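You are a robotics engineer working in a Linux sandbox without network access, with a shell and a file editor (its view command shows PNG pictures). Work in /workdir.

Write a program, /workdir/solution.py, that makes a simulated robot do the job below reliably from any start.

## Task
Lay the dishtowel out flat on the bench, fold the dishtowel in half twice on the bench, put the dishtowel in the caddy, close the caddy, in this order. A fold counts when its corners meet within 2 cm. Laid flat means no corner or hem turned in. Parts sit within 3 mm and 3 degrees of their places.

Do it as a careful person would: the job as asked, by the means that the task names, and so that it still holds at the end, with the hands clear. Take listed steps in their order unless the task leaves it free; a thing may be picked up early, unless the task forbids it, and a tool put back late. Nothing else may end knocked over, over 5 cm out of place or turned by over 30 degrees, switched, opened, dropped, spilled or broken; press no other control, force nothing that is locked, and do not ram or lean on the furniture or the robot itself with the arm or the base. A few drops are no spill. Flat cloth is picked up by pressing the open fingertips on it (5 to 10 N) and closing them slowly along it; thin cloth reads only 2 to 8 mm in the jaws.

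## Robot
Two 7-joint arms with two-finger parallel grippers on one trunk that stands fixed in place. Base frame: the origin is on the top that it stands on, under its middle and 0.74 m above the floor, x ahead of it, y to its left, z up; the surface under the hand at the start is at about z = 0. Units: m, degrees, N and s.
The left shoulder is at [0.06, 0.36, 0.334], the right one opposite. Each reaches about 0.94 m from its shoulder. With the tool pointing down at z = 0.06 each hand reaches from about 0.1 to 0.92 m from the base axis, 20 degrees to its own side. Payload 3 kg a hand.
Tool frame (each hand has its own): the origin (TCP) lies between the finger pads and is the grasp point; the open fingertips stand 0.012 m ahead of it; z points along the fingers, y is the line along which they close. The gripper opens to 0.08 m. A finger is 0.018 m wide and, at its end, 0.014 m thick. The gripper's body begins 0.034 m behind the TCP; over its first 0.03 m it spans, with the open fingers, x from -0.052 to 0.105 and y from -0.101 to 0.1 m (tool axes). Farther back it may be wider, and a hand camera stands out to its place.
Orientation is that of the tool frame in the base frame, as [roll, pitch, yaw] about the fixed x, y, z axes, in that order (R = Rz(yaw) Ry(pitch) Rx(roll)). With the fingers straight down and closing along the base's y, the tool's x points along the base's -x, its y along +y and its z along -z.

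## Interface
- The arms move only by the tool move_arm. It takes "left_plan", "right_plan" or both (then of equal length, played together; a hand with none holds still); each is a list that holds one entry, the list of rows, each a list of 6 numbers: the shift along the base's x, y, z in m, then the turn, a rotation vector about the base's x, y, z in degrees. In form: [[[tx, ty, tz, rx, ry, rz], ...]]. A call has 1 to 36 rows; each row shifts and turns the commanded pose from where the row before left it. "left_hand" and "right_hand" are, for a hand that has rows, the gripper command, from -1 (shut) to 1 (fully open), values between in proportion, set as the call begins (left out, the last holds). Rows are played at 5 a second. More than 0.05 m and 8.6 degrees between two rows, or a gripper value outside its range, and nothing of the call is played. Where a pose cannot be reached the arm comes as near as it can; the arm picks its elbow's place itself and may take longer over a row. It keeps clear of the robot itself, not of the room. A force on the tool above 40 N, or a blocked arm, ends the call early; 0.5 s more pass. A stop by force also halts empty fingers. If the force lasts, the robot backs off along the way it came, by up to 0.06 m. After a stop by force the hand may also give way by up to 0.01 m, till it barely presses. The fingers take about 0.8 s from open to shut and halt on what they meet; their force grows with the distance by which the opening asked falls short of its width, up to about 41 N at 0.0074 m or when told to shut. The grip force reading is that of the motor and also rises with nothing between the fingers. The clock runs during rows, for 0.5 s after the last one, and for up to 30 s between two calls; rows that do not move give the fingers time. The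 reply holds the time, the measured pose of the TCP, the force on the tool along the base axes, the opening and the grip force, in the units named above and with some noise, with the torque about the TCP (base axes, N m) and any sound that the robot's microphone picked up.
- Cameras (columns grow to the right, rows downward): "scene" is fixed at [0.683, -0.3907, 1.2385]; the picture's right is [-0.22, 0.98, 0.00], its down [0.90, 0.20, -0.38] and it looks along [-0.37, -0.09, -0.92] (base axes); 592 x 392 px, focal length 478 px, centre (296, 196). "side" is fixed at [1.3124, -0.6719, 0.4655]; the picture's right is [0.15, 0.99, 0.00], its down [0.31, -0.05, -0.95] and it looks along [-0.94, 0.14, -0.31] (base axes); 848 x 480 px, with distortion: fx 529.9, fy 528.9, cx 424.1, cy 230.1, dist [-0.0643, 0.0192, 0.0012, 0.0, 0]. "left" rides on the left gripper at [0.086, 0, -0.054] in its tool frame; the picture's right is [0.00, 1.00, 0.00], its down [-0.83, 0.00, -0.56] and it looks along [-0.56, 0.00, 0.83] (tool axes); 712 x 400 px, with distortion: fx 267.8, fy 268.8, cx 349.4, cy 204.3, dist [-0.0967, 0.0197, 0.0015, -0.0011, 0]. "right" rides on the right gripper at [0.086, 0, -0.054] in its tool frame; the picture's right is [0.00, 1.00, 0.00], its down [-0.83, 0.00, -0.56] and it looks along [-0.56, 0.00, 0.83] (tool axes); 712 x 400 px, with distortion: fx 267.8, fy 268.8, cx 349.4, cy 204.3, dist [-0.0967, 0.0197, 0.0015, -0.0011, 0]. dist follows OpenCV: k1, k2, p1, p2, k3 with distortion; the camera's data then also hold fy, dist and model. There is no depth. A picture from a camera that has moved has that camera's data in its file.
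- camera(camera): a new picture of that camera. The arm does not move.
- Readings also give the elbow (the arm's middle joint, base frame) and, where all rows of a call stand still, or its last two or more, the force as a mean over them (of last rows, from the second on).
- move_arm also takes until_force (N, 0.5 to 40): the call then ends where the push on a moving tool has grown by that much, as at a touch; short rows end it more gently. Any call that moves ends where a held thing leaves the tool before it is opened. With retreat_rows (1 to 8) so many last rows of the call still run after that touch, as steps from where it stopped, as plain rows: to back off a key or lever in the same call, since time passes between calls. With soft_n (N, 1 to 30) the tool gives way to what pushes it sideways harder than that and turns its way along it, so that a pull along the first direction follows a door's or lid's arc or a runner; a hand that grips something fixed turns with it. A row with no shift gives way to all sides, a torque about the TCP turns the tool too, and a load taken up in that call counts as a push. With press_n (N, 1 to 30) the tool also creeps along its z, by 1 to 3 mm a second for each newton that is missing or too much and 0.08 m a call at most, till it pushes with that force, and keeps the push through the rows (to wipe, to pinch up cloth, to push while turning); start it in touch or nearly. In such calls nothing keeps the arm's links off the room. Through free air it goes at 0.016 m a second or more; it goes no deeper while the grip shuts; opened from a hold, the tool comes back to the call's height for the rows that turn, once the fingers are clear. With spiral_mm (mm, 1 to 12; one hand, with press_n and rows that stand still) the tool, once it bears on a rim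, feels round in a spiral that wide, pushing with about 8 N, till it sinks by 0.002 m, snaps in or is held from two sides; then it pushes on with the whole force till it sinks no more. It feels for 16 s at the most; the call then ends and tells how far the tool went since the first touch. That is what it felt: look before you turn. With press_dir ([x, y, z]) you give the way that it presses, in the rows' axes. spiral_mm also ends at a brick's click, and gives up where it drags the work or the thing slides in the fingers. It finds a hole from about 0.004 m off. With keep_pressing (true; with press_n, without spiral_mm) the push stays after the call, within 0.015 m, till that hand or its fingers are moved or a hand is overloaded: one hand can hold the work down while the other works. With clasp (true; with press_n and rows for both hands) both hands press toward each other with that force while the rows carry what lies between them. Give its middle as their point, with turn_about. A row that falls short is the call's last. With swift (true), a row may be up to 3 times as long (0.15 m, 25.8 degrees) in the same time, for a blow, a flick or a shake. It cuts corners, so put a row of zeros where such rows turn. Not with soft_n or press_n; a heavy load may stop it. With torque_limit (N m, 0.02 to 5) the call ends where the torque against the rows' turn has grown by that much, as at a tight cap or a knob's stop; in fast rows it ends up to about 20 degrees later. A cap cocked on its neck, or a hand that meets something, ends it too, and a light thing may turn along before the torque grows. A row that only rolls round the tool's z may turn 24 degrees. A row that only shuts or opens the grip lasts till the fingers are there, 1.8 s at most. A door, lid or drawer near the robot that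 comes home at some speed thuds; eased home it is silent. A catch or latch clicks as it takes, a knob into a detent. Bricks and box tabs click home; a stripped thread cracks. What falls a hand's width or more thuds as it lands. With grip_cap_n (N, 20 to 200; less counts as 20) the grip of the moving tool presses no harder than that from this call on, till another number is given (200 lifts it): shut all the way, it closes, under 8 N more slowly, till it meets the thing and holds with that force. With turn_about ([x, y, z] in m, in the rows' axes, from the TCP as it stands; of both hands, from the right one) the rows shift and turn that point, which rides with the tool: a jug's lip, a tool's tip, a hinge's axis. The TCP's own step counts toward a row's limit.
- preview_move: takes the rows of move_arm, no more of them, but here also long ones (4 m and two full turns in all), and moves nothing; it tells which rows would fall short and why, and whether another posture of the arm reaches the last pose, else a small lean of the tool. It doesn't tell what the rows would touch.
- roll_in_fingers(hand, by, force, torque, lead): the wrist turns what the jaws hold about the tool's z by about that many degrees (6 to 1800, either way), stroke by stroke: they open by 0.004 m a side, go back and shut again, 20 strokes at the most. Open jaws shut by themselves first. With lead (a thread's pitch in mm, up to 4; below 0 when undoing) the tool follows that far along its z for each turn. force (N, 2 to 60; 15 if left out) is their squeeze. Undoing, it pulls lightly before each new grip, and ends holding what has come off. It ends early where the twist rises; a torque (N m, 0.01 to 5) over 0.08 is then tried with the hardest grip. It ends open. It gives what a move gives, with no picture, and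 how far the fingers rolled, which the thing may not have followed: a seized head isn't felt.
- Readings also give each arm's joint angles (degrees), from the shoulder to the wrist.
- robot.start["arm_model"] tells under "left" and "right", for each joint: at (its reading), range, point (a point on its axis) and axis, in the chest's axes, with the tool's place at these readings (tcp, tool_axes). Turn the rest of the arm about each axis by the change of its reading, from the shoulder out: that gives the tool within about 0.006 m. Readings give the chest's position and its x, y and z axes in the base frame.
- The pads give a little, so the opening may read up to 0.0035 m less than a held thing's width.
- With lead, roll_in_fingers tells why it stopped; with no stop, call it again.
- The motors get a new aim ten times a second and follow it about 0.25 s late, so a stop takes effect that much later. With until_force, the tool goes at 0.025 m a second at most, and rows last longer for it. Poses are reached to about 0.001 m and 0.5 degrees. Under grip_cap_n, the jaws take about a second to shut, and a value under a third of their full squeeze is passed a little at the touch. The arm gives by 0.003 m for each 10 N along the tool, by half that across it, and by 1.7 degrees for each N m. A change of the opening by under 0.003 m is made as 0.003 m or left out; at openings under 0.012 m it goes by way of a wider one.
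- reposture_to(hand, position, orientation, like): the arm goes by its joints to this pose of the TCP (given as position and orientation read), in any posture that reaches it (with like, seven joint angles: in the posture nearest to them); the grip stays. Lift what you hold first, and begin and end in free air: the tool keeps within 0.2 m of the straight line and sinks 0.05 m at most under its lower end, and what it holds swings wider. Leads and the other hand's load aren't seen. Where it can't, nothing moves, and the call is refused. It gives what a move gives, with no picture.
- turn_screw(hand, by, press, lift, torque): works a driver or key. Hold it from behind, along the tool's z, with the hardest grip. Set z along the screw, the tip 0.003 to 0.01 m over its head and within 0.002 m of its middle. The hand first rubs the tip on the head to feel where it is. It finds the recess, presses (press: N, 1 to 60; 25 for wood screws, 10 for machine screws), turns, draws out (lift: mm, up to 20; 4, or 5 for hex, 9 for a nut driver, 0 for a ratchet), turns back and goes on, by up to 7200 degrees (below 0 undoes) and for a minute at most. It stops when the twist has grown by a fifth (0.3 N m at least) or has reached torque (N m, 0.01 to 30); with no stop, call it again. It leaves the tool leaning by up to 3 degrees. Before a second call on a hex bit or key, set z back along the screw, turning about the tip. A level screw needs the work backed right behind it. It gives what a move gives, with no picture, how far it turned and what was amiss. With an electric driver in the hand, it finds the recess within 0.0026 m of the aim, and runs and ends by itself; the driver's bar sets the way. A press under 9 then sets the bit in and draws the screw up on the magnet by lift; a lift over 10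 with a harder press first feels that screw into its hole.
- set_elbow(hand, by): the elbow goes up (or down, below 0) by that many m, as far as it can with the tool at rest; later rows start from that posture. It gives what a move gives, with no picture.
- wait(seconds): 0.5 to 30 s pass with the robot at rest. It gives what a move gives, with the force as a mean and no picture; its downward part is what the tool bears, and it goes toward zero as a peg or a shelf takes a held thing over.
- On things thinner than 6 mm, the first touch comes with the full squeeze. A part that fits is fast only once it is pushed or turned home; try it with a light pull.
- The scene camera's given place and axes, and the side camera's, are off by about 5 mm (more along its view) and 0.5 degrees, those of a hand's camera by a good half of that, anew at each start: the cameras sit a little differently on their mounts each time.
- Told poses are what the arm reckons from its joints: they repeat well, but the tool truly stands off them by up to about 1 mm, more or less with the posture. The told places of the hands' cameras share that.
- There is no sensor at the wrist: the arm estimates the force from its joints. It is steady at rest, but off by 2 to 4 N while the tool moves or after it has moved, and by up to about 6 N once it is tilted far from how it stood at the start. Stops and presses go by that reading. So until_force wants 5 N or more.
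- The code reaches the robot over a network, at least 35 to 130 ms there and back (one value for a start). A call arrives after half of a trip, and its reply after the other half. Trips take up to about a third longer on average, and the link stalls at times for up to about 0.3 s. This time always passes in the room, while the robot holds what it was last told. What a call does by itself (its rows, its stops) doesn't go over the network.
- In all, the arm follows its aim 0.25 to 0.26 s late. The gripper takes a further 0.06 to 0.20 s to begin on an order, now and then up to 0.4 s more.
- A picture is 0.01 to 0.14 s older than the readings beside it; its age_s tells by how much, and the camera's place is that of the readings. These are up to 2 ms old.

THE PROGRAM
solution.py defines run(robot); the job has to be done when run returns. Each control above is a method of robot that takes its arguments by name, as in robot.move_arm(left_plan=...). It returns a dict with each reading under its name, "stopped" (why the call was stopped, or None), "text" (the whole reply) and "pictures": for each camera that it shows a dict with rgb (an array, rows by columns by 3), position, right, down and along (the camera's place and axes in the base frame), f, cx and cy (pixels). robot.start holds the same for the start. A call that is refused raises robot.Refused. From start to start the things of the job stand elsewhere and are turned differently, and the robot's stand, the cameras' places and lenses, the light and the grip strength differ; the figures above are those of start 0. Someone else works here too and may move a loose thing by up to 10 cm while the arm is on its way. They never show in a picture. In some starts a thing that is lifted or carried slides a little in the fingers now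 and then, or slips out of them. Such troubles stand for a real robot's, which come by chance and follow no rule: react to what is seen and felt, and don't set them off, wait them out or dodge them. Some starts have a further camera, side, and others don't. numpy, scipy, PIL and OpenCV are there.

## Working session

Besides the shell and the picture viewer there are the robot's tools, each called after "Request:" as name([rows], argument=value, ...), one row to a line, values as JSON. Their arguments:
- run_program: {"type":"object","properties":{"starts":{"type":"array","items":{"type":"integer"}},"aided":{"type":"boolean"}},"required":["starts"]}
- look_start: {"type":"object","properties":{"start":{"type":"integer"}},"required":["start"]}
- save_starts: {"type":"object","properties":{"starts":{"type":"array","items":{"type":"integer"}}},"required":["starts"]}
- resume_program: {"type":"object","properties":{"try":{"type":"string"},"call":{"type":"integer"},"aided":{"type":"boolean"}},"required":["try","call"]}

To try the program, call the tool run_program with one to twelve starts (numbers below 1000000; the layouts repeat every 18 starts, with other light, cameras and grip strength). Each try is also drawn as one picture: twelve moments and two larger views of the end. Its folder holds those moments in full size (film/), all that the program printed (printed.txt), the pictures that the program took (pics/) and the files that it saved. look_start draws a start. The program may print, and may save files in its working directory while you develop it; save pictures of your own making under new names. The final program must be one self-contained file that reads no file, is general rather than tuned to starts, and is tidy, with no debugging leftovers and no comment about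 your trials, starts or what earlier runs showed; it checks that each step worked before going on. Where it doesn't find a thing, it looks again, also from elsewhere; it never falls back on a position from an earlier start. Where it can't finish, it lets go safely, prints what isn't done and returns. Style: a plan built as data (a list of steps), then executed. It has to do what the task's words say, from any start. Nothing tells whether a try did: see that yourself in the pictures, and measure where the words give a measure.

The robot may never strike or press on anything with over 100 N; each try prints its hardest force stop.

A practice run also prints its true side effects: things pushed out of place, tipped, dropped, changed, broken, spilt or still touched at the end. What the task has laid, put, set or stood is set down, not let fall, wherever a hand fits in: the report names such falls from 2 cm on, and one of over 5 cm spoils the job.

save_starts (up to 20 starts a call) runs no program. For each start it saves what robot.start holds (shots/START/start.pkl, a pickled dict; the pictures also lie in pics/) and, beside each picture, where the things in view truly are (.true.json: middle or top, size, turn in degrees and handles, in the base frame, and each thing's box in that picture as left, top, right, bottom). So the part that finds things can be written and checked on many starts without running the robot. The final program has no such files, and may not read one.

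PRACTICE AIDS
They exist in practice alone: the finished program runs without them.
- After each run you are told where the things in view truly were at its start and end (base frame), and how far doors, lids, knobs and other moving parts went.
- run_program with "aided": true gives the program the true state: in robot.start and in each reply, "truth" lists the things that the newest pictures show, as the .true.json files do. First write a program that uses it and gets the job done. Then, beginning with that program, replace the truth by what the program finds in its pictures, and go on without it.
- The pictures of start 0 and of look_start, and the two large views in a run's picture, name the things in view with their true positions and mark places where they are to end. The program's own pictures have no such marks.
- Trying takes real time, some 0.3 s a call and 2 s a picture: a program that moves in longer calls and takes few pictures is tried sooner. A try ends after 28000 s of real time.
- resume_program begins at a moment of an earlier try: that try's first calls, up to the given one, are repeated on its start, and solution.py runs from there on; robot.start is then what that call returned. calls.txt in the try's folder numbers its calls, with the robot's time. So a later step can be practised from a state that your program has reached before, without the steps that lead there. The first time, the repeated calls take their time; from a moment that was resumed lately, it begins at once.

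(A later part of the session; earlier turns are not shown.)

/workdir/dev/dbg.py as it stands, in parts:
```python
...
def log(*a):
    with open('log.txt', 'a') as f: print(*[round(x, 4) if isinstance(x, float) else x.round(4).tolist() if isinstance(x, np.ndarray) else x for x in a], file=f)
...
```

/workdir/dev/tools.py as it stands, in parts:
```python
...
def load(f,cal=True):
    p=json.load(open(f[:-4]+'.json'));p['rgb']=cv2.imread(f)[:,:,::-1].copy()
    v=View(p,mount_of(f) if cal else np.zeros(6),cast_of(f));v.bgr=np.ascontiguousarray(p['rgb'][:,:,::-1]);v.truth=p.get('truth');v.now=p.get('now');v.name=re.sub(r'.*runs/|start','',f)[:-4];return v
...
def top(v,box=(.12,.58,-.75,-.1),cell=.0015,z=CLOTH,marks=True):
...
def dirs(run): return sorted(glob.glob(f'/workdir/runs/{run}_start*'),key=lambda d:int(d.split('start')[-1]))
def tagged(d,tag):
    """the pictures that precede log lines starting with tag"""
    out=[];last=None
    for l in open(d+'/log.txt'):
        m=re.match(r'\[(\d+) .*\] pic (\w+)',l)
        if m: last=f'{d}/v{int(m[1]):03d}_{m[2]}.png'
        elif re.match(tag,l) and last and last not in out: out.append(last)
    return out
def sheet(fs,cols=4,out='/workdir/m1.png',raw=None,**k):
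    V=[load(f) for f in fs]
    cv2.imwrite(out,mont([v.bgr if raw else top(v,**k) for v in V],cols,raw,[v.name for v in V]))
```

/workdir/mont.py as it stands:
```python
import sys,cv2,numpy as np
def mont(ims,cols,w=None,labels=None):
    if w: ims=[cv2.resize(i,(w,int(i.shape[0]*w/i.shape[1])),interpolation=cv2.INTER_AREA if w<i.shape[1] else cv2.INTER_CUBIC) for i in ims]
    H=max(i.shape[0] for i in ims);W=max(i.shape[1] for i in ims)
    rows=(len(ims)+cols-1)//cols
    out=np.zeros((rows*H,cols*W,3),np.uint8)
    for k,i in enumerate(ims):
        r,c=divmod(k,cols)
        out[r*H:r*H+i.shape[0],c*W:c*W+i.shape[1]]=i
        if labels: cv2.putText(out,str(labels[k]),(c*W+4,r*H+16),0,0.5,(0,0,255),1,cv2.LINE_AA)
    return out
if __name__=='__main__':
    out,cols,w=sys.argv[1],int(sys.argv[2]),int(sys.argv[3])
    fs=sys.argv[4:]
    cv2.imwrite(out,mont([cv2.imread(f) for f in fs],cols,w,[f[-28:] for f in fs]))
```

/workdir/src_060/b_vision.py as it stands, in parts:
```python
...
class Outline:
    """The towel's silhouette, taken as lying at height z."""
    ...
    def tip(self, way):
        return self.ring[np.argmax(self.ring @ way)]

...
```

Request:
run_program(starts=[148,149,150,151,152,153,154,155,156,157,158,159])

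```text
start 148: the program ran to its end; ended at 1493 s after 702 calls; force stops 0; side effects: none; picture: runs/105_start148/film.png
truly, at the start (base frame, m): dishtowel middle [0.073, -0.829, 0.018], its own corners [[0.091, -0.906, 0.003], [0.182, -0.76, 0.003], [-0.011, -0.741, 0.003], [-0.015, -0.953, 0.003]], 31% lying open; bench top [0.152, -0.335, 0.0], turned 90.0 degrees; towel box top [0.342, -0.04, 0.004], turned 90.0 degrees; caddy lid middle [0.376, -0.8, 0.018], turned 20.0 degrees; caddy middle [0.342, -0.04, 0.028], turned 90.0 degrees
truly, at the end (base frame, m): dishtowel middle [0.339, -0.043, 0.016], its own corners [[0.445, 0.022, 0.023], [0.442, 0.025, 0.016], [0.44, 0.024, 0.01], [0.432, 0.024, 0.032]], 25% lying open; bench top [0.152, -0.335, 0.0], turned 90.0 degrees; towel box top [0.343, -0.04, 0.004], turned 90.0 degrees; caddy lid middle [0.342, -0.04, 0.065], turned 91.0 degrees

start 149: the program ran to its end; ended at 990 s after 474 calls; force stops 0; side effects: none; picture: runs/105_start149/film.png
truly, at the start (base frame, m): dishtowel middle [0.11, -0.911, 0.018], its own corners [[0.174, -0.983, 0.003], [0.186, -0.807, 0.003], [-0.004, -0.854, 0.003], [0.062, -1.059, 0.003]], 32% lying open; bench top [0.152, -0.335, 0.0], turned 90.0 degrees; towel box top [0.342, -0.04, 0.004], turned 90.0 degrees; caddy lid middle [0.379, -0.81, 0.018], turned -177.0 degrees; caddy middle [0.342, -0.04, 0.028], turned 90.0 degrees
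truly, at the end (base frame, m): dishtowel middle [0.336, -0.041, 0.016], its own corners [[0.439, 0.025, 0.007], [0.43, 0.028, 0.029], [0.445, 0.023, 0.019], [0.44, 0.026, 0.014]], 25% lying open; bench top [0.152, -0.335, 0.0], turned 90.0 degrees; towel box top [0.341, -0.039, 0.004], turned 90.0 degrees; caddy lid middle [0.342, -0.038, 0.065], turned -91.0 degrees

start 150: the program ran to its end; ended at 1537 s after 748 calls; force stops 0; side effects: none; picture: runs/105_start150/film.png
truly, at the start (base frame, m): dishtowel middle [0.093, -0.714, 0.018], its own corners [[0.107, -0.801, 0.003], [0.206, -0.652, 0.003], [0.013, -0.614, 0.004], [-0.017, -0.83, 0.004]], 31% lying open; bench top [0.152, -0.235, 0.0], turned 90.0 degrees; towel box top [0.342, 0.06, 0.004], turned 90.0 degrees; caddy lid middle [0.377, -0.785, 0.018], turned -5.0 degrees; caddy middle [0.342, 0.06, 0.028], turned 90.0 degrees
truly, at the end (base frame, m): dishtowel middle [0.339, 0.064, 0.016], its own corners [[0.439, 0.136, 0.011], [0.443, 0.135, 0.016], [0.428, 0.138, 0.029], [0.443, 0.13, 0.007]], 26% lying open; bench top [0.152, -0.235, 0.0], turned 90.0 degrees; towel box top [0.343, 0.061, 0.004], turned 90.0 degrees; caddy lid middle [0.344, 0.062, 0.065], turned 90.0 degrees

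start 151: the program ran to its end; ended at 1943 s after 898 calls; force stops 0; side effects: none; picture: runs/105_start151/film.png
truly, at the start (base frame, m): dishtowel middle [0.111, -0.711, 0.019], its own corners [[0.127, -0.79, 0.003], [0.223, -0.647, 0.003], [0.031, -0.619, 0.003], [0.024, -0.832, 0.003]], 30% lying open; bench top [0.152, -0.235, 0.0], turned 90.0 degrees; towel box top [0.342, 0.06, 0.004], turned 90.0 degrees; caddy lid middle [0.38, -0.706, 0.018], turned 91.0 degrees; caddy middle [0.342, 0.06, 0.028], turned 90.0 degrees
truly, at the end (base frame, m): dishtowel middle [0.336, 0.06, 0.016], its own corners [[0.439, 0.129, 0.011], [0.442, 0.128, 0.016], [0.431, 0.13, 0.028], [0.441, 0.121, 0.007]], 25% lying open; bench top [0.152, -0.235, 0.0], turned 90.0 degrees; towel box top [0.341, 0.06, 0.004], turned 89.0 degrees; caddy lid middle [0.341, 0.059, 0.065], turned 89.0 degrees

start 152: the program ran to its end; ended at 469 s after 236 calls; force stops 0; side effects: none; picture: runs/105_start152/film.png
truly, at the start (base frame, m): dishtowel middle [0.051, -0.827, 0.019], its own corners [[0.054, -0.906, 0.003], [0.17, -0.774, 0.003], [-0.018, -0.715, 0.003], [-0.038, -0.944, 0.003]], 29% lying open; bench top [0.152, -0.335, 0.0], turned 90.0 degrees; towel box top [0.342, -0.04, 0.004], turned 90.0 degrees; caddy lid middle [0.38, -0.807, 0.018], turned 6.0 degrees; caddy middle [0.342, -0.04, 0.028], turned 90.0 degrees
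truly, at the end (base frame, m): dishtowel middle [0.337, -0.042, 0.016], its own corners [[0.444, 0.024, 0.011], [0.445, 0.024, 0.017], [0.432, 0.027, 0.029], [0.444, 0.017, 0.007]], 26% lying open; bench top [0.152, -0.335, 0.0], turned 90.0 degrees; towel box top [0.341, -0.04, 0.004], turned 89.0 degrees; caddy lid middle [0.341, -0.039, 0.065], turned 89.0 degrees

start 153: the program ran to its end; ended at 498 s after 245 calls; force stops 0; side effects: none; picture: runs/105_start153/film.png
truly, at the start (base frame, m): dishtowel middle [0.06, -0.843, 0.019], its own corners [[0.067, -0.923, 0.003], [0.177, -0.783, 0.003], [-0.01, -0.745, 0.003], [-0.061, -0.958, 0.003]], 32% lying open; bench top [0.152, -0.335, 0.0], turned 90.0 degrees; towel box top [0.342, -0.04, 0.004], turned 90.0 degrees; caddy lid middle [0.38, -0.883, 0.018], turned -175.0 degrees; caddy middle [0.342, -0.04, 0.028], turned 90.0 degrees
truly, at the end (base frame, m): dishtowel middle [0.337, -0.042, 0.016], its own corners [[0.439, 0.027, 0.011], [0.441, 0.032, 0.016], [0.429, 0.032, 0.031], [0.441, 0.02, 0.007]], 26% lying open; bench top [0.152, -0.335, 0.0], turned 90.0 degrees; towel box top [0.341, -0.041, 0.004], turned 90.0 degrees; caddy lid middle [0.34, -0.041, 0.065], turned -90.0 degrees

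start 154: the program ran to its end; ended at 415 s after 213 calls; force stops 0; side effects: none; picture: runs/105_start154/film.png
truly, at the start (base frame, m): dishtowel middle [0.062, -0.774, 0.018], its own corners [[0.093, -0.858, 0.003], [0.164, -0.691, 0.003], [-0.031, -0.69, 0.003], [-0.02, -0.918, 0.003]], 32% lying open; bench top [0.152, -0.235, 0.0], turned 90.0 degrees; towel box top [0.342, 0.06, 0.004], turned 90.0 degrees; caddy lid middle [0.404, -0.651, 0.018], turned -5.0 degrees; caddy middle [0.342, 0.06, 0.028], turned 90.0 degrees
truly, at the end (base frame, m): dishtowel middle [0.336, 0.063, 0.017], its own corners [[0.435, 0.135, 0.011], [0.44, 0.133, 0.015], [0.428, 0.136, 0.027], [0.437, 0.129, 0.007]], 25% lying open; bench top [0.152, -0.235, 0.0], turned 90.0 degrees; towel box top [0.341, 0.061, 0.004], turned 89.0 degrees; caddy lid middle [0.34, 0.061, 0.065], turned 89.0 degrees

start 155: the program ran to its end; ended at 510 s after 253 calls; force stops 0; side effects: none; picture: runs/105_start155/film.png
truly, at the start (base frame, m): dishtowel middle [0.088, -0.807, 0.018], its own corners [[0.115, -0.878, 0.003], [0.187, -0.72, 0.003], [-0.006, -0.729, 0.003], [0.018, -0.957, 0.003]], 32% lying open; bench top [0.152, -0.335, 0.0], turned 90.0 degrees; towel box top [0.342, -0.04, 0.004], turned 90.0 degrees; caddy lid middle [0.38, -0.84, 0.018], turned 18.0 degrees; caddy middle [0.342, -0.04, 0.028], turned 90.0 degrees
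truly, at the end (base frame, m): dishtowel middle [0.338, -0.039, 0.016], its own corners [[0.437, 0.033, 0.011], [0.441, 0.034, 0.016], [0.429, 0.036, 0.029], [0.44, 0.027, 0.007]], 26% lying open; bench top [0.152, -0.335, 0.0], turned 90.0 degrees; towel box top [0.341, -0.041, 0.004], turned 90.0 degrees; caddy lid middle [0.341, -0.04, 0.065], turned 90.0 degrees

start 156: the program ran to its end; ended at 583 s after 288 calls; force stops 0; side effects: none; picture: runs/105_start156/film.png
truly, at the start (base frame, m): dishtowel middle [0.055, -0.812, 0.019], its own corners [[0.084, -0.898, 0.003], [0.165, -0.741, 0.003], [-0.03, -0.714, 0.003], [-0.026, -0.953, 0.003]], 32% lying open; bench top [0.152, -0.335, 0.0], turned 90.0 degrees; towel box top [0.342, -0.04, 0.004], turned 90.0 degrees; caddy lid middle [0.388, -0.76, 0.018], turned 90.0 degrees; caddy middle [0.342, -0.04, 0.028], turned 90.0 degrees
truly, at the end (base frame, m): dishtowel middle [0.334, -0.038, 0.016], its own corners [[0.43, 0.028, 0.027], [0.437, 0.026, 0.007], [0.436, 0.032, 0.015], [0.443, 0.028, 0.02]], 25% lying open; bench top [0.152, -0.335, 0.0], turned 90.0 degrees; towel box top [0.341, -0.038, 0.004], turned 89.0 degrees; caddy lid middle [0.341, -0.038, 0.065], turned 89.0 degrees

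start 157: the program ran to its end; ended at 1293 s after 607 calls; force stops 0; side effects: none; picture: runs/105_start157/film.png
truly, at the start (base frame, m): dishtowel middle [0.094, -0.846, 0.019], its own corners [[0.108, -0.934, 0.003], [0.207, -0.785, 0.003], [0.013, -0.745, 0.003], [-0.001, -0.966, 0.004]], 30% lying open; bench top [0.152, -0.335, 0.0], turned 90.0 degrees; towel box top [0.342, -0.04, 0.004], turned 90.0 degrees; caddy lid middle [0.352, -0.787, 0.018], turned -7.0 degrees; caddy middle [0.342, -0.04, 0.028], turned 90.0 degrees
truly, at the end (base frame, m): dishtowel middle [0.333, -0.037, 0.016], its own corners [[0.434, 0.035, 0.013], [0.438, 0.037, 0.017], [0.426, 0.039, 0.029], [0.433, 0.028, 0.007]], 26% lying open; bench top [0.152, -0.335, 0.0], turned 90.0 degrees; towel box top [0.342, -0.04, 0.004], turned 90.0 degrees; caddy lid middle [0.342, -0.04, 0.065], turned 90.0 degrees

start 158: the program ran to its end; ended at 2114 s after 961 calls; force stops 0; side effects: none; picture: runs/105_start158/film.png
truly, at the start (base frame, m): dishtowel middle [0.07, -0.833, 0.018], its own corners [[0.109, -0.907, 0.003], [0.154, -0.734, 0.003], [-0.037, -0.771, 0.003], [0.025, -0.987, 0.003]], 31% lying open; bench top [0.152, -0.335, 0.0], turned 90.0 degrees; towel box top [0.342, -0.04, 0.004], turned 90.0 degrees; caddy lid middle [0.362, -0.816, 0.018], turned 173.0 degrees; caddy middle [0.342, -0.04, 0.028], turned 90.0 degrees
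truly, at the end (base frame, m): dishtowel middle [0.339, -0.039, 0.016], its own corners [[0.444, 0.028, 0.012], [0.447, 0.029, 0.017], [0.432, 0.029, 0.028], [0.441, 0.026, 0.007]], 25% lying open; bench top [0.152, -0.335, 0.0], turned 90.0 degrees; towel box top [0.342, -0.041, 0.004], turned 91.0 degrees; caddy lid middle [0.343, -0.041, 0.065], turned -89.0 degrees

start 159: the program ran to its end; ended at 551 s after 274 calls; force stops 0; side effects: none; picture: runs/105_start159/film.png
truly, at the start (base frame, m): dishtowel middle [0.103, -0.791, 0.019], its own corners [[0.12, -0.873, 0.003], [0.218, -0.728, 0.003], [0.024, -0.692, 0.003], [-0.003, -0.909, 0.003]], 31% lying open; bench top [0.152, -0.235, 0.0], turned 90.0 degrees; towel box top [0.342, 0.06, 0.004], turned 90.0 degrees; caddy lid middle [0.346, -0.703, 0.018], turned 177.0 degrees; caddy middle [0.342, 0.06, 0.028], turned 90.0 degrees
truly, at the end (base frame, m): dishtowel middle [0.339, 0.064, 0.016], its own corners [[0.438, 0.138, 0.012], [0.439, 0.14, 0.017], [0.427, 0.14, 0.028], [0.438, 0.133, 0.007]], 26% lying open; bench top [0.152, -0.235, 0.0], turned 90.0 degrees; towel box top [0.343, 0.061, 0.004], turned 90.0 degrees; caddy lid middle [0.343, 0.061, 0.065], turned -90.0 degrees
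```

```bash
cd /workdir && ./sm 105; ls runs/105_start152 | grep -v '^v[0-9]' ; cat runs/105_start152/printed.txt
```

```text
148 t=1493.2 (31%) H35/0 (44%) H46/0 T11 S41 S41 S40 (50%) H46/0 T103 (54%) H42/0 (48%) H45/0 T3 S40 FORW S29 (41%) H45/0 T102 (62%) H46/0 T4 S41 FORW S30 (84%) H47/0 T14 S39 FORW S28 (88%) H47/0 T3 S39 FORW S30 (92%) BACK* S32 (102%) FORW* S33 (88%) DRAW (104%) |395:fold once| (104%) |406:fold again| (50%) CLOSE 2 ~11 CLOSE 2 ~4 |424:put caddy| (25%) !429:towel is not folded as it should! (27%) !444:hanging towel is not in view! (20%) H37/0 (36%) H30/0 (38%) H43/0 T1 S35 S39 BACK S31 (76%) H46/0 T3 S42 S41 BACK S31 (101%) FORW* S33 (87%) DRAW (103%) |620:fold once| (103%) |631:fold again| (50%) CLOSE 2 ~10 CLOSE 2 ~5 |649:put caddy| (25%) CLOSE 4 ~8 (25%) CLOSE 5 ~11 |669:put it| LID height 5.0 LID height 4.0 LID height 0.2 LID off [-0.1592, 0.0915, 0.2925] |701:take away|
149 t=990.1 (32%) H46/0 T6 S40 S39 NOTE miss NOTE miss NOTE miss !105:right holds nothing! (38%) H35/0 (31%) H28/0 (28%) H44/0 T2 S39 S41 S42 FORW S30 (102%) DRAW (101%) FORW* S33 (87%) DRAW (102%) BACK* S33 (102%) FORW* S33 (86%) DRAW (102%) BACK* S32 (101%) FORW* S33 !332:towel does not lie flat! (87%) DRAW (102%) BACK* S32 (102%) FORW* S33 (86%) DRAW (103%) |396:fold once| (103%) |407:fold again| (51%) CLOSE 2 ~4 CLOSE 2 ~3 |425:put caddy| (25%) CLOSE 4 ~15 (25%) CLOSE 5 ~15 |445:put it| LID height 0.1 LID off [-0.2536, 0.0271, 0.2626] |473:take away|
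150 t=1536.7 (31%) !50:stopped in row 7 (right): held t<the held thing left the to>! (34%) H40/0 (44%) NOTE miss (45%) H32/0 (33%) H42/0 (35%) H46/0 T8 S38 S37 S38 (39%) H44/0 T2 (47%) H46/0 T8 S38 S38 S37 (58%) H45/0 T108 (40%) H43/0 T1 S39 FORW S30 (100%) BACK* S32 (100%) FORW* S32 (83%) DRAW (102%) |371:fold once| (102%) |382:fold again| (49%) CLOSE 2 ~16 !387:corners of folded towel do not m! (50%) H42/0 (50%) H38/0 (39%) H41/0 (40%) H40/0 (50%) H42/0 T3 S35 S35 (52%) H43/0 T103 (54%) H44/0 T3 S37 FORW S30 (100%) BACK* S32 (100%) FORW* S32 (85%) DRAW (102%) |610:fold once| (102%) |621:fold again| (48%) CLOSE 2 ~10 CLOSE 2 ~3 |639:put caddy| (25%) CLOSE 4 ~11 (25%) CLOSE 5 ~14 |660:put it| !703:fingers missed their hold! |706:put it| LID height -0.1 LID off [-1.2605, -0.8491, -0.5512] |747:take away|
151 t=1942.5 (30%) H35/0 (39%) H36/0 (42%) H46/0 T103 (53%) H43/0 T1 S40 S41 S41 FORW S30 (94%) H47/0 T8 S42 FORW S30 (78%) BACK* S32 (101%) FORW* S32 (86%) DRAW (102%) |249:fold once| (102%) |260:fold again| (49%) CLOSE 2 ~9 CLOSE 2 ~3 |278:put caddy| (26%) CLOSE 4 ~21 !284:corners of folded towel do not m! (27%) H23/0 (25%) H41/0 (53%) H41/0 (46%) H42/0 (61%) H41/0 (57%) H47/0 T3 S40 FORW S31 (97%) DRAW (101%) |422:fold once| (102%) |433:fold again| (49%) CLOSE 2 ~17 !438:corners of folded towel do not m! (50%) H47/0 T13 S39 S39 BACK S31 (88%) FORW* S32 (101%) DRAW (102%) |523:fold once| (102%) |534:fold again| (49%) CLOSE 2 ~11 CLOSE 2 ~2 |552:put caddy| (25%) CLOSE 4 ~18 !558:corners of folded towel do not m! (27%) H25/0 (32%) H41/0 (44%) H42/0 (33%) H43/0 T108 (45%) H42/0 T3 S37 FORW !666:stopped in row 3 (right): held t<the held thing left the to>! (52%) H46/0 T102 (49%) H47/0 T108 (45%) H40/0 (51%) H48/0 T3 S40 FORW S30 (94%) BACK* S33 (98%) FORW* S32 (84%) DRAW (102%)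 |819:fold once| (102%) |830:fold again| (49%) CLOSE 2 ~15 CLOSE 2 ~3 |848:put caddy| (25%) CLOSE 4 ~7 (25%) CLOSE 5 ~11 |869:put it| LID height 0.0 LID off [-0.6263, -0.3224, -0.0743] |897:take away|
152 t=469.2 (30%) H36/0 (41%) H47/0 T3 S42 S39 BACK S32 (98%) FORW* S33 (85%) DRAW (103%) |142:fold once| (103%) |153:fold again| (49%) CLOSE 2 ~13 CLOSE 2 ~3 |171:put caddy| (25%) CLOSE 4 ~8 (25%) CLOSE 5 ~14 |192:put it| !213:fingers missed their hold! |216:put it| LID height 0.0 LID off [-0.6477, -0.3913, -0.1842] |235:take away|
153 t=498.0 (32%) H46/0 T11 S40 FORW S28 (79%) H46/0 T9 S38 FORW S29 (84%) BACK* S32 (101%) FORW* S32 (85%) DRAW (103%) |166:fold once| (103%) |177:fold again| (50%) CLOSE 2 ~14 CLOSE 2 ~3 |195:put caddy| (26%) CLOSE 4 ~8 (25%) CLOSE 5 ~11 |216:put it| LID height 0.2 LID off [-0.3048, -0.0978, 0.1078] |244:take away|
154 t=414.9 (32%) H47/0 T3 S42 FORW S30 (100%) BACK* S33 (101%) FORW* S33 (85%) DRAW (103%) |131:fold once| (102%) |142:fold again| (49%) CLOSE 2 ~10 CLOSE 2 ~3 |160:put caddy| (26%) CLOSE 4 ~8 (24%) CLOSE 5 ~13 |180:put it| LID height 5.0 LID height 4.1 LID height 0.1 LID off [-0.6276, -0.3732, -0.1811] |212:take away|
155 t=509.7 (32%) H46/0 T5 S39 FORW S27 (84%) BACK* S31 (100%) FORW* S33 (86%) DRAW (101%) FORW* S32 (84%) DRAW (101%) |164:fold once| (101%) |175:fold again| (48%) CLOSE 2 ~12 CLOSE 2 ~3 |193:put caddy| (25%) CLOSE 4 ~7 (25%) CLOSE 5 ~13 |213:put it| LID height -0.1 LID off [-0.8659, -0.5892, -0.3315] |252:take away|
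156 t=583.1 (32%) H43/0 T114 (50%) H47/0 T108 (46%) H42/0 T2 S35 S35 S35 (39%) H47/0 T5 S42 FORW S31 (91%) FORW* S32 (80%) DRAW (103%) |208:fold once| (103%) |219:fold again| (49%) CLOSE 2 ~11 CLOSE 2 ~2 |238:put caddy| (25%) CLOSE 4 ~11 (25%) CLOSE 5 ~14 |259:put it| LID height -0.1 LID off [-0.4336, -0.1715, 0.0366] |287:take away|
157 t=1293.4 !33:fingers missed their hold! (31%) H35/0 (36%) H37/0 (41%) H42/0 (54%) !115:stopped in row 3 (right): held t<the held thing left the to>! (56%) H42/0 (44%) H47/0 T2 !153:stopped in row 3 (left): held th<the held thing left the to>! (64%) H47/0 T1 S44 S38 S38 (61%) H45/0 T101 (42%) H42/0 (47%) H46/0 T2 S42 S39 BACK S33 (81%) FORW* S32 (101%) BACK* S32 (102%) FORW* S33 (87%) DRAW (103%) |389:fold once| (103%) |400:fold again| (50%) CLOSE 2 ~13 CLOSE 2 ~16 !407:corners of folded towel do not m! (51%) H40/0 (29%) H41/0 (43%) H44/0 T2 S39 S42 BACK S31 (100%) FORW* S33 (85%) DRAW (103%) |528:fold once| (103%) |539:fold again| (49%) CLOSE 2 ~13 CLOSE 2 ~2 |557:put caddy| (26%) CLOSE 4 ~7 (26%) CLOSE 5 ~13 |578:put it| LID height 0.0 LID off [-0.4447, -0.1576, 0.0408] |606:take away|
158 t=2113.8 (31%) H42/0 T117 (39%) H39/0 (40%) H43/0 T8 S35 (41%) H47/0 T102 (52%) H46/0 T103 (42%) H42/0 (55%) H40/0 (50%) H46/0 T7 S34 (55%) H47/0 T109 (66%) H47/0 T8 S41 FORW S29 (90%) H47/0 T11 S40 FORW S29 (89%) H47/0 T8 S39 FORW S29 (95%) BACK* S32 (100%) FORW* S33 (83%) DRAW (101%) |402:fold once| (101%) |413:fold again| (50%) CLOSE 2 ~10 CLOSE 2 ~4 |431:put caddy| (24%) !435:towel is not folded as it should! (26%) H40/0 (42%) H43/0 T8 S34 (46%) H40/0 (58%) H46/0 T3 NOTE miss T5 !532:stopped in row 9 (left): held th<the held thing left the to>! (31%) H42/0 (47%) H47/0 T2 S43 FORW S32 (99%) BACK* S32 (100%) FORW* S33 (83%) DRAW (102%) |646:fold once|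 (102%) |657:fold again| (50%) CLOSE 2 ~23 !662:corners of folded towel do not m! (51%) H47/0 T118 (55%) H39/0 (45%) H46/0 T106 (52%) H43/0 T2 S36 FORW S31 (66%) H46/0 T8 S42 FORW S29 (78%) H48/0 T2 S43 FORW S31 (99%) FORW* S33 (83%) DRAW (101%) |878:fold once| (101%) |889:fold again| (49%) CLOSE 2 ~11 CLOSE 2 ~3 |907:put caddy| (25%) CLOSE 4 ~10 (24%) CLOSE 5 ~14 |928:put it| LID height 3.4 LID height 3.7 LID height -0.2 LID off [-1.3153, -0.9564, -0.6779] |960:take away|
159 t=551.2 (31%) H45/0 T2 S39 FORW S29 (75%) BACK* S32 (95%) FORW* S32 (85%) DRAW (101%) BACK* S33 (101%) FORW* S32 (84%) DRAW (103%) |182:fold once| (102%) |193:fold again| (49%) CLOSE 2 ~14 CLOSE 2 ~2 |211:put caddy| (26%) CLOSE 4 ~6 (25%) CLOSE 5 ~12 |231:put it| !252:fingers missed their hold! |254:put it| LID height -0.1 LID off [-0.4568, -0.12, 0.1151] |273:take away|
calls.txt
film
film.png
log.txt
pics
printed.txt
solution.py
```

```bash
cd /workdir && cat > /tmp/s.py <<'EOF'
exec(open('/workdir/dev/tools.py').read())
fs=[]
for d in dirs('105'):
    L=open(d+'/log.txt').read().split('\n'); last=None; n=0
    for i,l in enumerate(L):
        m=re.match(r'\[(\d+) .*\] pic (\w+)',l)
        if m: last=f'{d}/v{int(m[1]):03d}_{m[2]}.png'
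        if l.startswith('TROUBLE Spoilt'): fs.append(last); print(last,l)
sheet(fs,3,raw=560)
EOF
python3 /tmp/s.py; ./sm 060 | grep -o 'CLOSE 2 ~[0-9]* CLOSE 2 ~[0-9]*' | tr '\n' ';'
```

```text
/workdir/runs/105_start148/v429_right.png TROUBLE Spoilt the towel is not folded as it should be
/workdir/runs/105_start150/v387_right.png TROUBLE Spoilt the corners of the folded towel do not meet
/workdir/runs/105_start151/v284_right.png TROUBLE Spoilt the corners of the folded towel do not meet
/workdir/runs/105_start151/v438_right.png TROUBLE Spoilt the corners of the folded towel do not meet
/workdir/runs/105_start151/v558_right.png TROUBLE Spoilt the corners of the folded towel do not meet
/workdir/runs/105_start157/v407_right.png TROUBLE Spoilt the corners of the folded towel do not meet
/workdir/runs/105_start158/v435_right.png TROUBLE Spoilt the towel is not folded as it should be
/workdir/runs/105_start158/v662_right.png TROUBLE Spoilt the corners of the folded towel do not meet
CLOSE 2 ~9 CLOSE 2 ~5;CLOSE 2 ~14 CLOSE 2 ~1;CLOSE 2 ~9 CLOSE 2 ~2;CLOSE 2 ~4 CLOSE 2 ~4;CLOSE 2 ~11 CLOSE 2 ~2;CLOSE 2 ~2 CLOSE 2 ~3;CLOSE 2 ~11 CLOSE 2 ~2;CLOSE 2 ~6 CLOSE 2 ~5;CLOSE 2 ~4 CLOSE 2 ~8;CLOSE 2 ~6 CLOSE 2 ~3;CLOSE 2 ~10 CLOSE 2 ~2;CLOSE 2 ~9 CLOSE 2 ~5;CLOSE 2 ~10 CLOSE 2 ~3;CLOSE 2 ~11 CLOSE 2 ~3;
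```

View /workdir/m1.png

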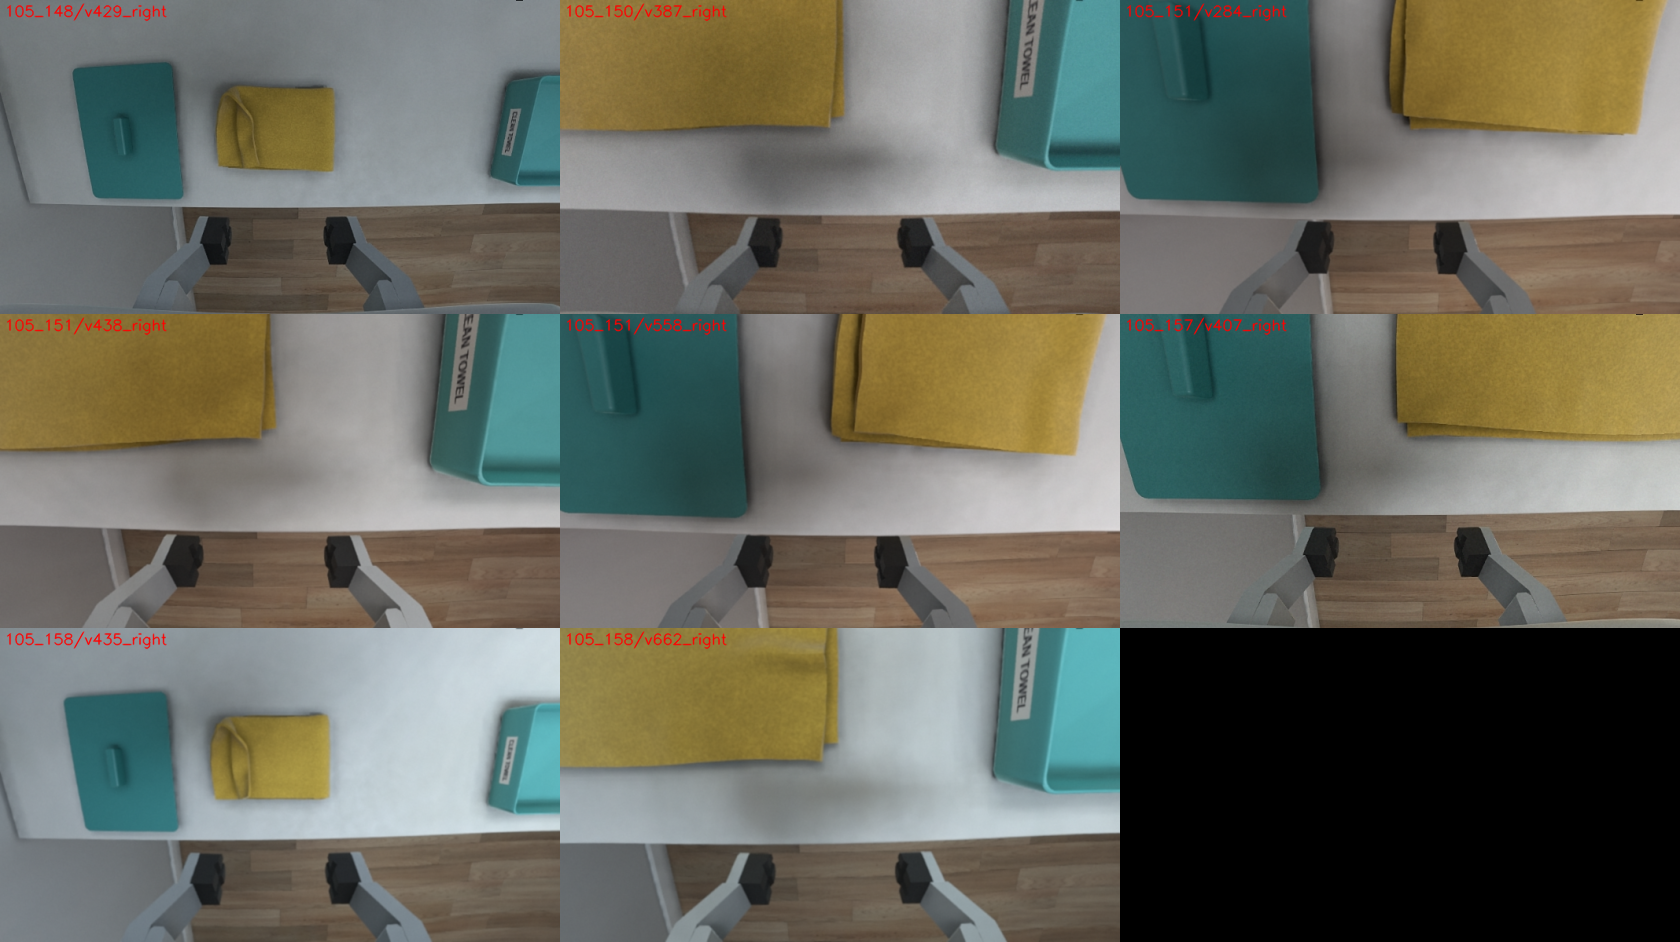

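View /workdir/runs/105_start150/film.png

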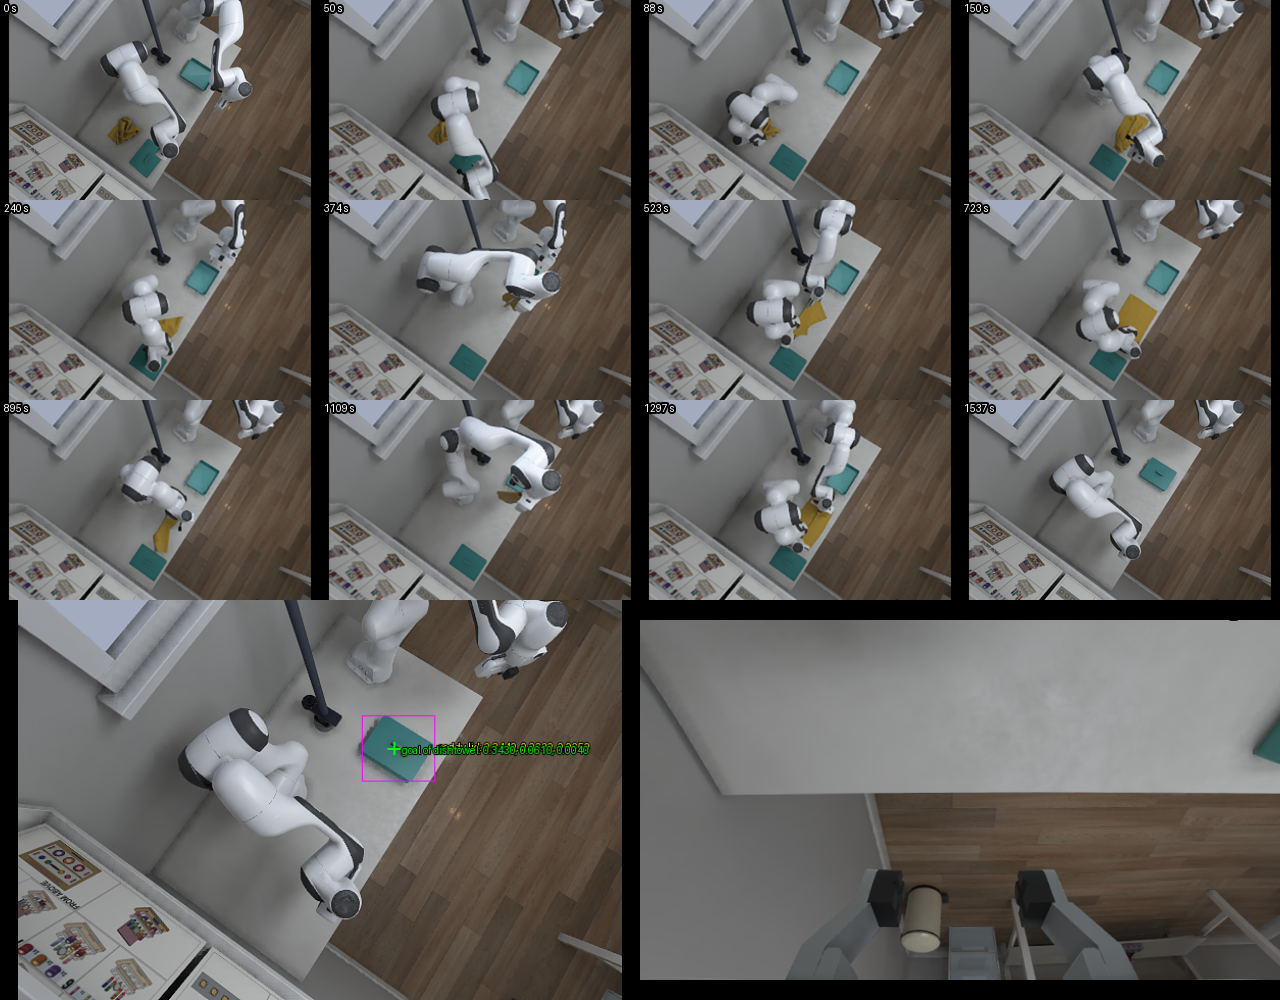

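```bash
cd /workdir && for s in 150 152 159 157; do echo == $s; ./lg 105_start$s 150 | grep -B9 -A12 'fingers missed' | grep -v 'shape' | head -24; done; ./lg 105_start150 170 | sed -n '/^\[4[2-9] /p;/^\[5[0-9] /p;/^BOX lid/p' | head -24
cat > /tmp/s.py <<'EOF'
exec(open('/workdir/dev/tools.py').read())
ims=[];lab=[]
for run in ('060','105'):
  for d in dirs(run):
    for f in tagged(d,'CLOSE 2'):
        v=load(f); o=Outline(v,.008); left=v.origin[1]>-.42
        way=np.array([0,1. if left else -1.]); t=o.tip(way+np.array([1,0]))
        if not left: continue
        ims.append(top(v,box=(t[0]-.04,t[0]+.02,t[1]-.04,t[1]+.02),cell=.0004,z=.008)); lab.append(run[1:]+'_'+d[-3:])
cv2.imwrite('m1.png',mont(ims,9,None,lab))
EOF
python3 /tmp/s.py
```

```text
== 150
BOX caddy [0.341,0.0634] 0.3899
[698 t=1446.1] R[0.444,-0.809,0.3] F1.8 g70.2/0 j-17,80  
[699 t=1446.1] pic right
BOX lid [0.402,-0.8093] 0.2618
[700 t=1448.5] R[0.4,-0.809,0.12] F-0.2 g50.2/0 j-13,35 
[701 t=1449.5] R[0.402,-0.81,0.057] F1.2 g50.2/0 j-10,28  
[702 t=1451.3] R[0.4024,-0.809,0.0291] F1.8 g50.2/0 j-9,25 until_force=6 
[703 t=1452.5] R[0.402,-0.809,0.029] F1.9 g0.0/28 j-9,25 
TROUBLE Trouble the fingers missed their hold
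[704 t=1453.5] L[0.48,0.4,0.3] F0.1 g39.8/0 j-30,56 
[705 t=1454.7] R[0.402,-0.809,0.029] F2.0 g40.0/0 j-9,25 
[706 t=1455.7] R[0.402,-0.809,0.11] F0.3 g40.0/0 j-12,33  
STEP put the caddy back and close it
[707 t=1461.0] R[0.401,0.062,0.272] F1.4 g40.0/0 j21,72  
[708 t=1461.0] pic right
[709 t=1461.9] R[0.381,0.063,0.299] F1.3 g40.0/0 j22,76  
[710 t=1461.9] pic right
BOX caddy [0.3413,0.0637] 0.3788
[711 t=1466.8] R[0.422,-0.55,0.299] F-0.4 g40.0/0 j-17,56  
[712 t=1469.0] L[0.34,0.162,0.119] F1.8 g29.9/0 j-5,32 
== 152
BOX caddy [0.3412,-0.0394] -0.8377
[208 t=420.2] R[0.443,-0.81,0.3] F-0.3 g69.9/0 j-4,81  
[209 t=420.2] pic right
BOX lid [0.4011,-0.8104] 0.024
[210 t=422.7] R[0.401,-0.811,0.12] F-0.6 g49.9/0 j0,34 
[211 t=423.6] R[0.401,-0.811,0.058] F-1.4 g49.9/0 j0,27  
[212 t=426.2] R[0.4,-0.8106,0.0288] F-1.1 g49.9/0 j0,24 until_force=6 
[213 t=427.4] R[0.4,-0.81,0.028] F-1.1 g0.0/29 j0,24 
TROUBLE Trouble the fingers missed their hold
[214 t=429.1] L[0.48,0.4,0.3] F0.5 g39.8/0 j-49,60 
[215 t=430.3] R[0.4,-0.81,0.028] F-1.2 g40.0/0 j0,24 
[216 t=431.3] R[0.4,-0.811,0.111] F-1.0 g40.0/0 j0,33  
STEP put the caddy back and close it
[217 t=436.3] R[0.401,-0.039,0.269] F-1.2 g40.0/0 j32,72  
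[218 t=436.3] pic right
[219 t=437.2] R[0.382,-0.04,0.299] F-0.8 g40.0/0 j32,76  
[220 t=437.2] pic right
BOX caddy [0.3413,-0.0395] -0.8348
[221 t=443.1] R[0.442,-0.81,0.3] F0.4 g40.0/0 j-5,81  
[222 t=443.1] pic right
== 159
BOX caddy [0.3424,0.0617] 0.6597
[247 t=504.8] R[0.441,-0.81,0.299] F1.2 g70.3/0 j1,81  
[248 t=504.8] pic right
BOX lid [0.4,-0.8103] 0.439
[249 t=507.2] R[0.4,-0.81,0.12] F1.8 g50.1/0 j4,34 
[250 t=508.2] R[0.399,-0.811,0.057] F1.9 g50.1/0 j3,27  
[251 t=510.0] R[0.3999,-0.8103,0.0285] F0.8 g50.1/0 j3,24 until_force=6 
[252 t=511.2] R[0.4,-0.81,0.028] F0.9 g0.0/24 j3,24 
TROUBLE Trouble the fingers missed their hold
[253 t=512.4] R[0.4,-0.81,0.028] F0.7 g40.0/0 j3,24 
[254 t=513.3] R[0.4,-0.81,0.111] F0.6 g40.0/0 j4,33  
STEP put the caddy back and close it
[255 t=518.5] R[0.401,0.061,0.269] F0.9 g40.0/0 j38,72  
[256 t=518.5] pic right
[257 t=519.4] R[0.383,0.062,0.299] F0.9 g40.0/0 j39,75  
[258 t=519.4] pic right
BOX caddy [0.3424,0.0617] 0.7157
[259 t=524.9] R[0.44,-0.81,0.3] F0.6 g40.0/0 j1,81  
[260 t=524.9] pic right
== 157
BOX caddy [0.3912,0.059] -89.9119
[28 t=55.7] R[0.39,-0.779,0.3] F0.6 g80.1/0 j-56,75  
[29 t=55.7] pic right
BOX lid [0.3516,-0.7871] 83.1385
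[30 t=59.8] R[0.351,-0.788,0.12] F-0.6 g50.1/0 j-57,39 
[31 t=60.8] R[0.352,-0.787,0.056] F-0.4 g50.1/0 j-46,34  
[32 t=62.6] R[0.3523,-0.7872,0.0293] F-0.2 g50.1/0 j-43,33 until_force=6 
[33 t=63.8] R[0.352,-0.787,0.029] F-0.2 g0.0/17 j-43,33 
TROUBLE Trouble the fingers missed their hold
[34 t=65.0] R[0.352,-0.787,0.029] F0.0 g39.9/0 j-43,33 
[35 t=66.0] R[0.352,-0.787,0.11] F0.1 g39.9/0 j-55,38  
STEP make room on the bench
[36 t=71.2] R[0.431,0.059,0.299] F0.1 g39.9/0 j-22,80  
[37 t=71.2] pic right
BOX caddy [0.3914,0.0588] -89.8995
[38 t=76.4] R[0.39,-0.787,0.299] F-0.6 g39.9/0 j-58,75  
[39 t=76.4] pic right
[40 t=77.8] R[0.412,-0.835,0.33] F0.7 g39.9/0 j-56,81  
[41 t=77.8] pic right
BOX lid [0.3783,-0.784] 84.9271
BOX lid [0.4019,-0.8092] 0.2507
[42 t=73.5] pic right
[43 t=74.6] R[0.126,-0.725,0.31] F1.5 g49.9/0 j7,66  
[44 t=74.6] pic right
[45 t=77.0] R[0.022,-0.798,0.109] F0.6 g59.8/0 j-7,26 
[46 t=77.8] R[0.023,-0.798,0.071] F1.8 g59.8/0 j-4,20  
[47 t=81.4] R[0.0234,-0.7991,0.0207] F3.2 g59.8/0 j-1,13 until_force=5 TOUCH
[48 t=82.8] R[0.0234,-0.7995,0.0193] F8.7 g60.2/1 j-0,12 press_n=9.00 
[49 t=88.4] R[0.024,-0.799,0.02] F11.1 g3.0/12 j-1,12 
[50 t=90.3] R[0.117,-0.788,0.222] F0.4 g0.0/0 j-2,43  STOP in row 7 (right hand): the held thing left the tool; the commanded 
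[51 t=91.3] L[0.48,0.4,0.299] F0.9 g39.8/0 j-4,55 
[52 t=92.5] R[0.117,-0.788,0.222] F0.5 g40.0/0 j-2,43 
[53 t=94.2] R[0.125,-0.726,0.31] F0.9 g40.0/0 j4,66  
[54 t=94.2] pic right
[55 t=96.2] R[0.075,-0.837,0.11] F-0.3 g60.0/0 j-4,29 
[56 t=97.1] R[0.076,-0.837,0.071] F1.1 g60.0/0 j-3,23  
[57 t=100.7] R[0.0763,-0.8383,0.0225] F3.3 g60.0/0 j-2,18 until_force=5 TOUCH
[58 t=102.1] R[0.0759,-0.8378,0.0209] F7.8 g59.8/0 j-2,18 press_n=9.00 
[59 t=105.4] R[0.076,-0.839,0.024] F12.2 g10.2/36 j-2,18 
BOX lid [0.4019,-0.8095] 0.2569
BOX lid [0.402,-0.8093] 0.2618
BOX lid [0.4395,-0.7268] 0.6295
```

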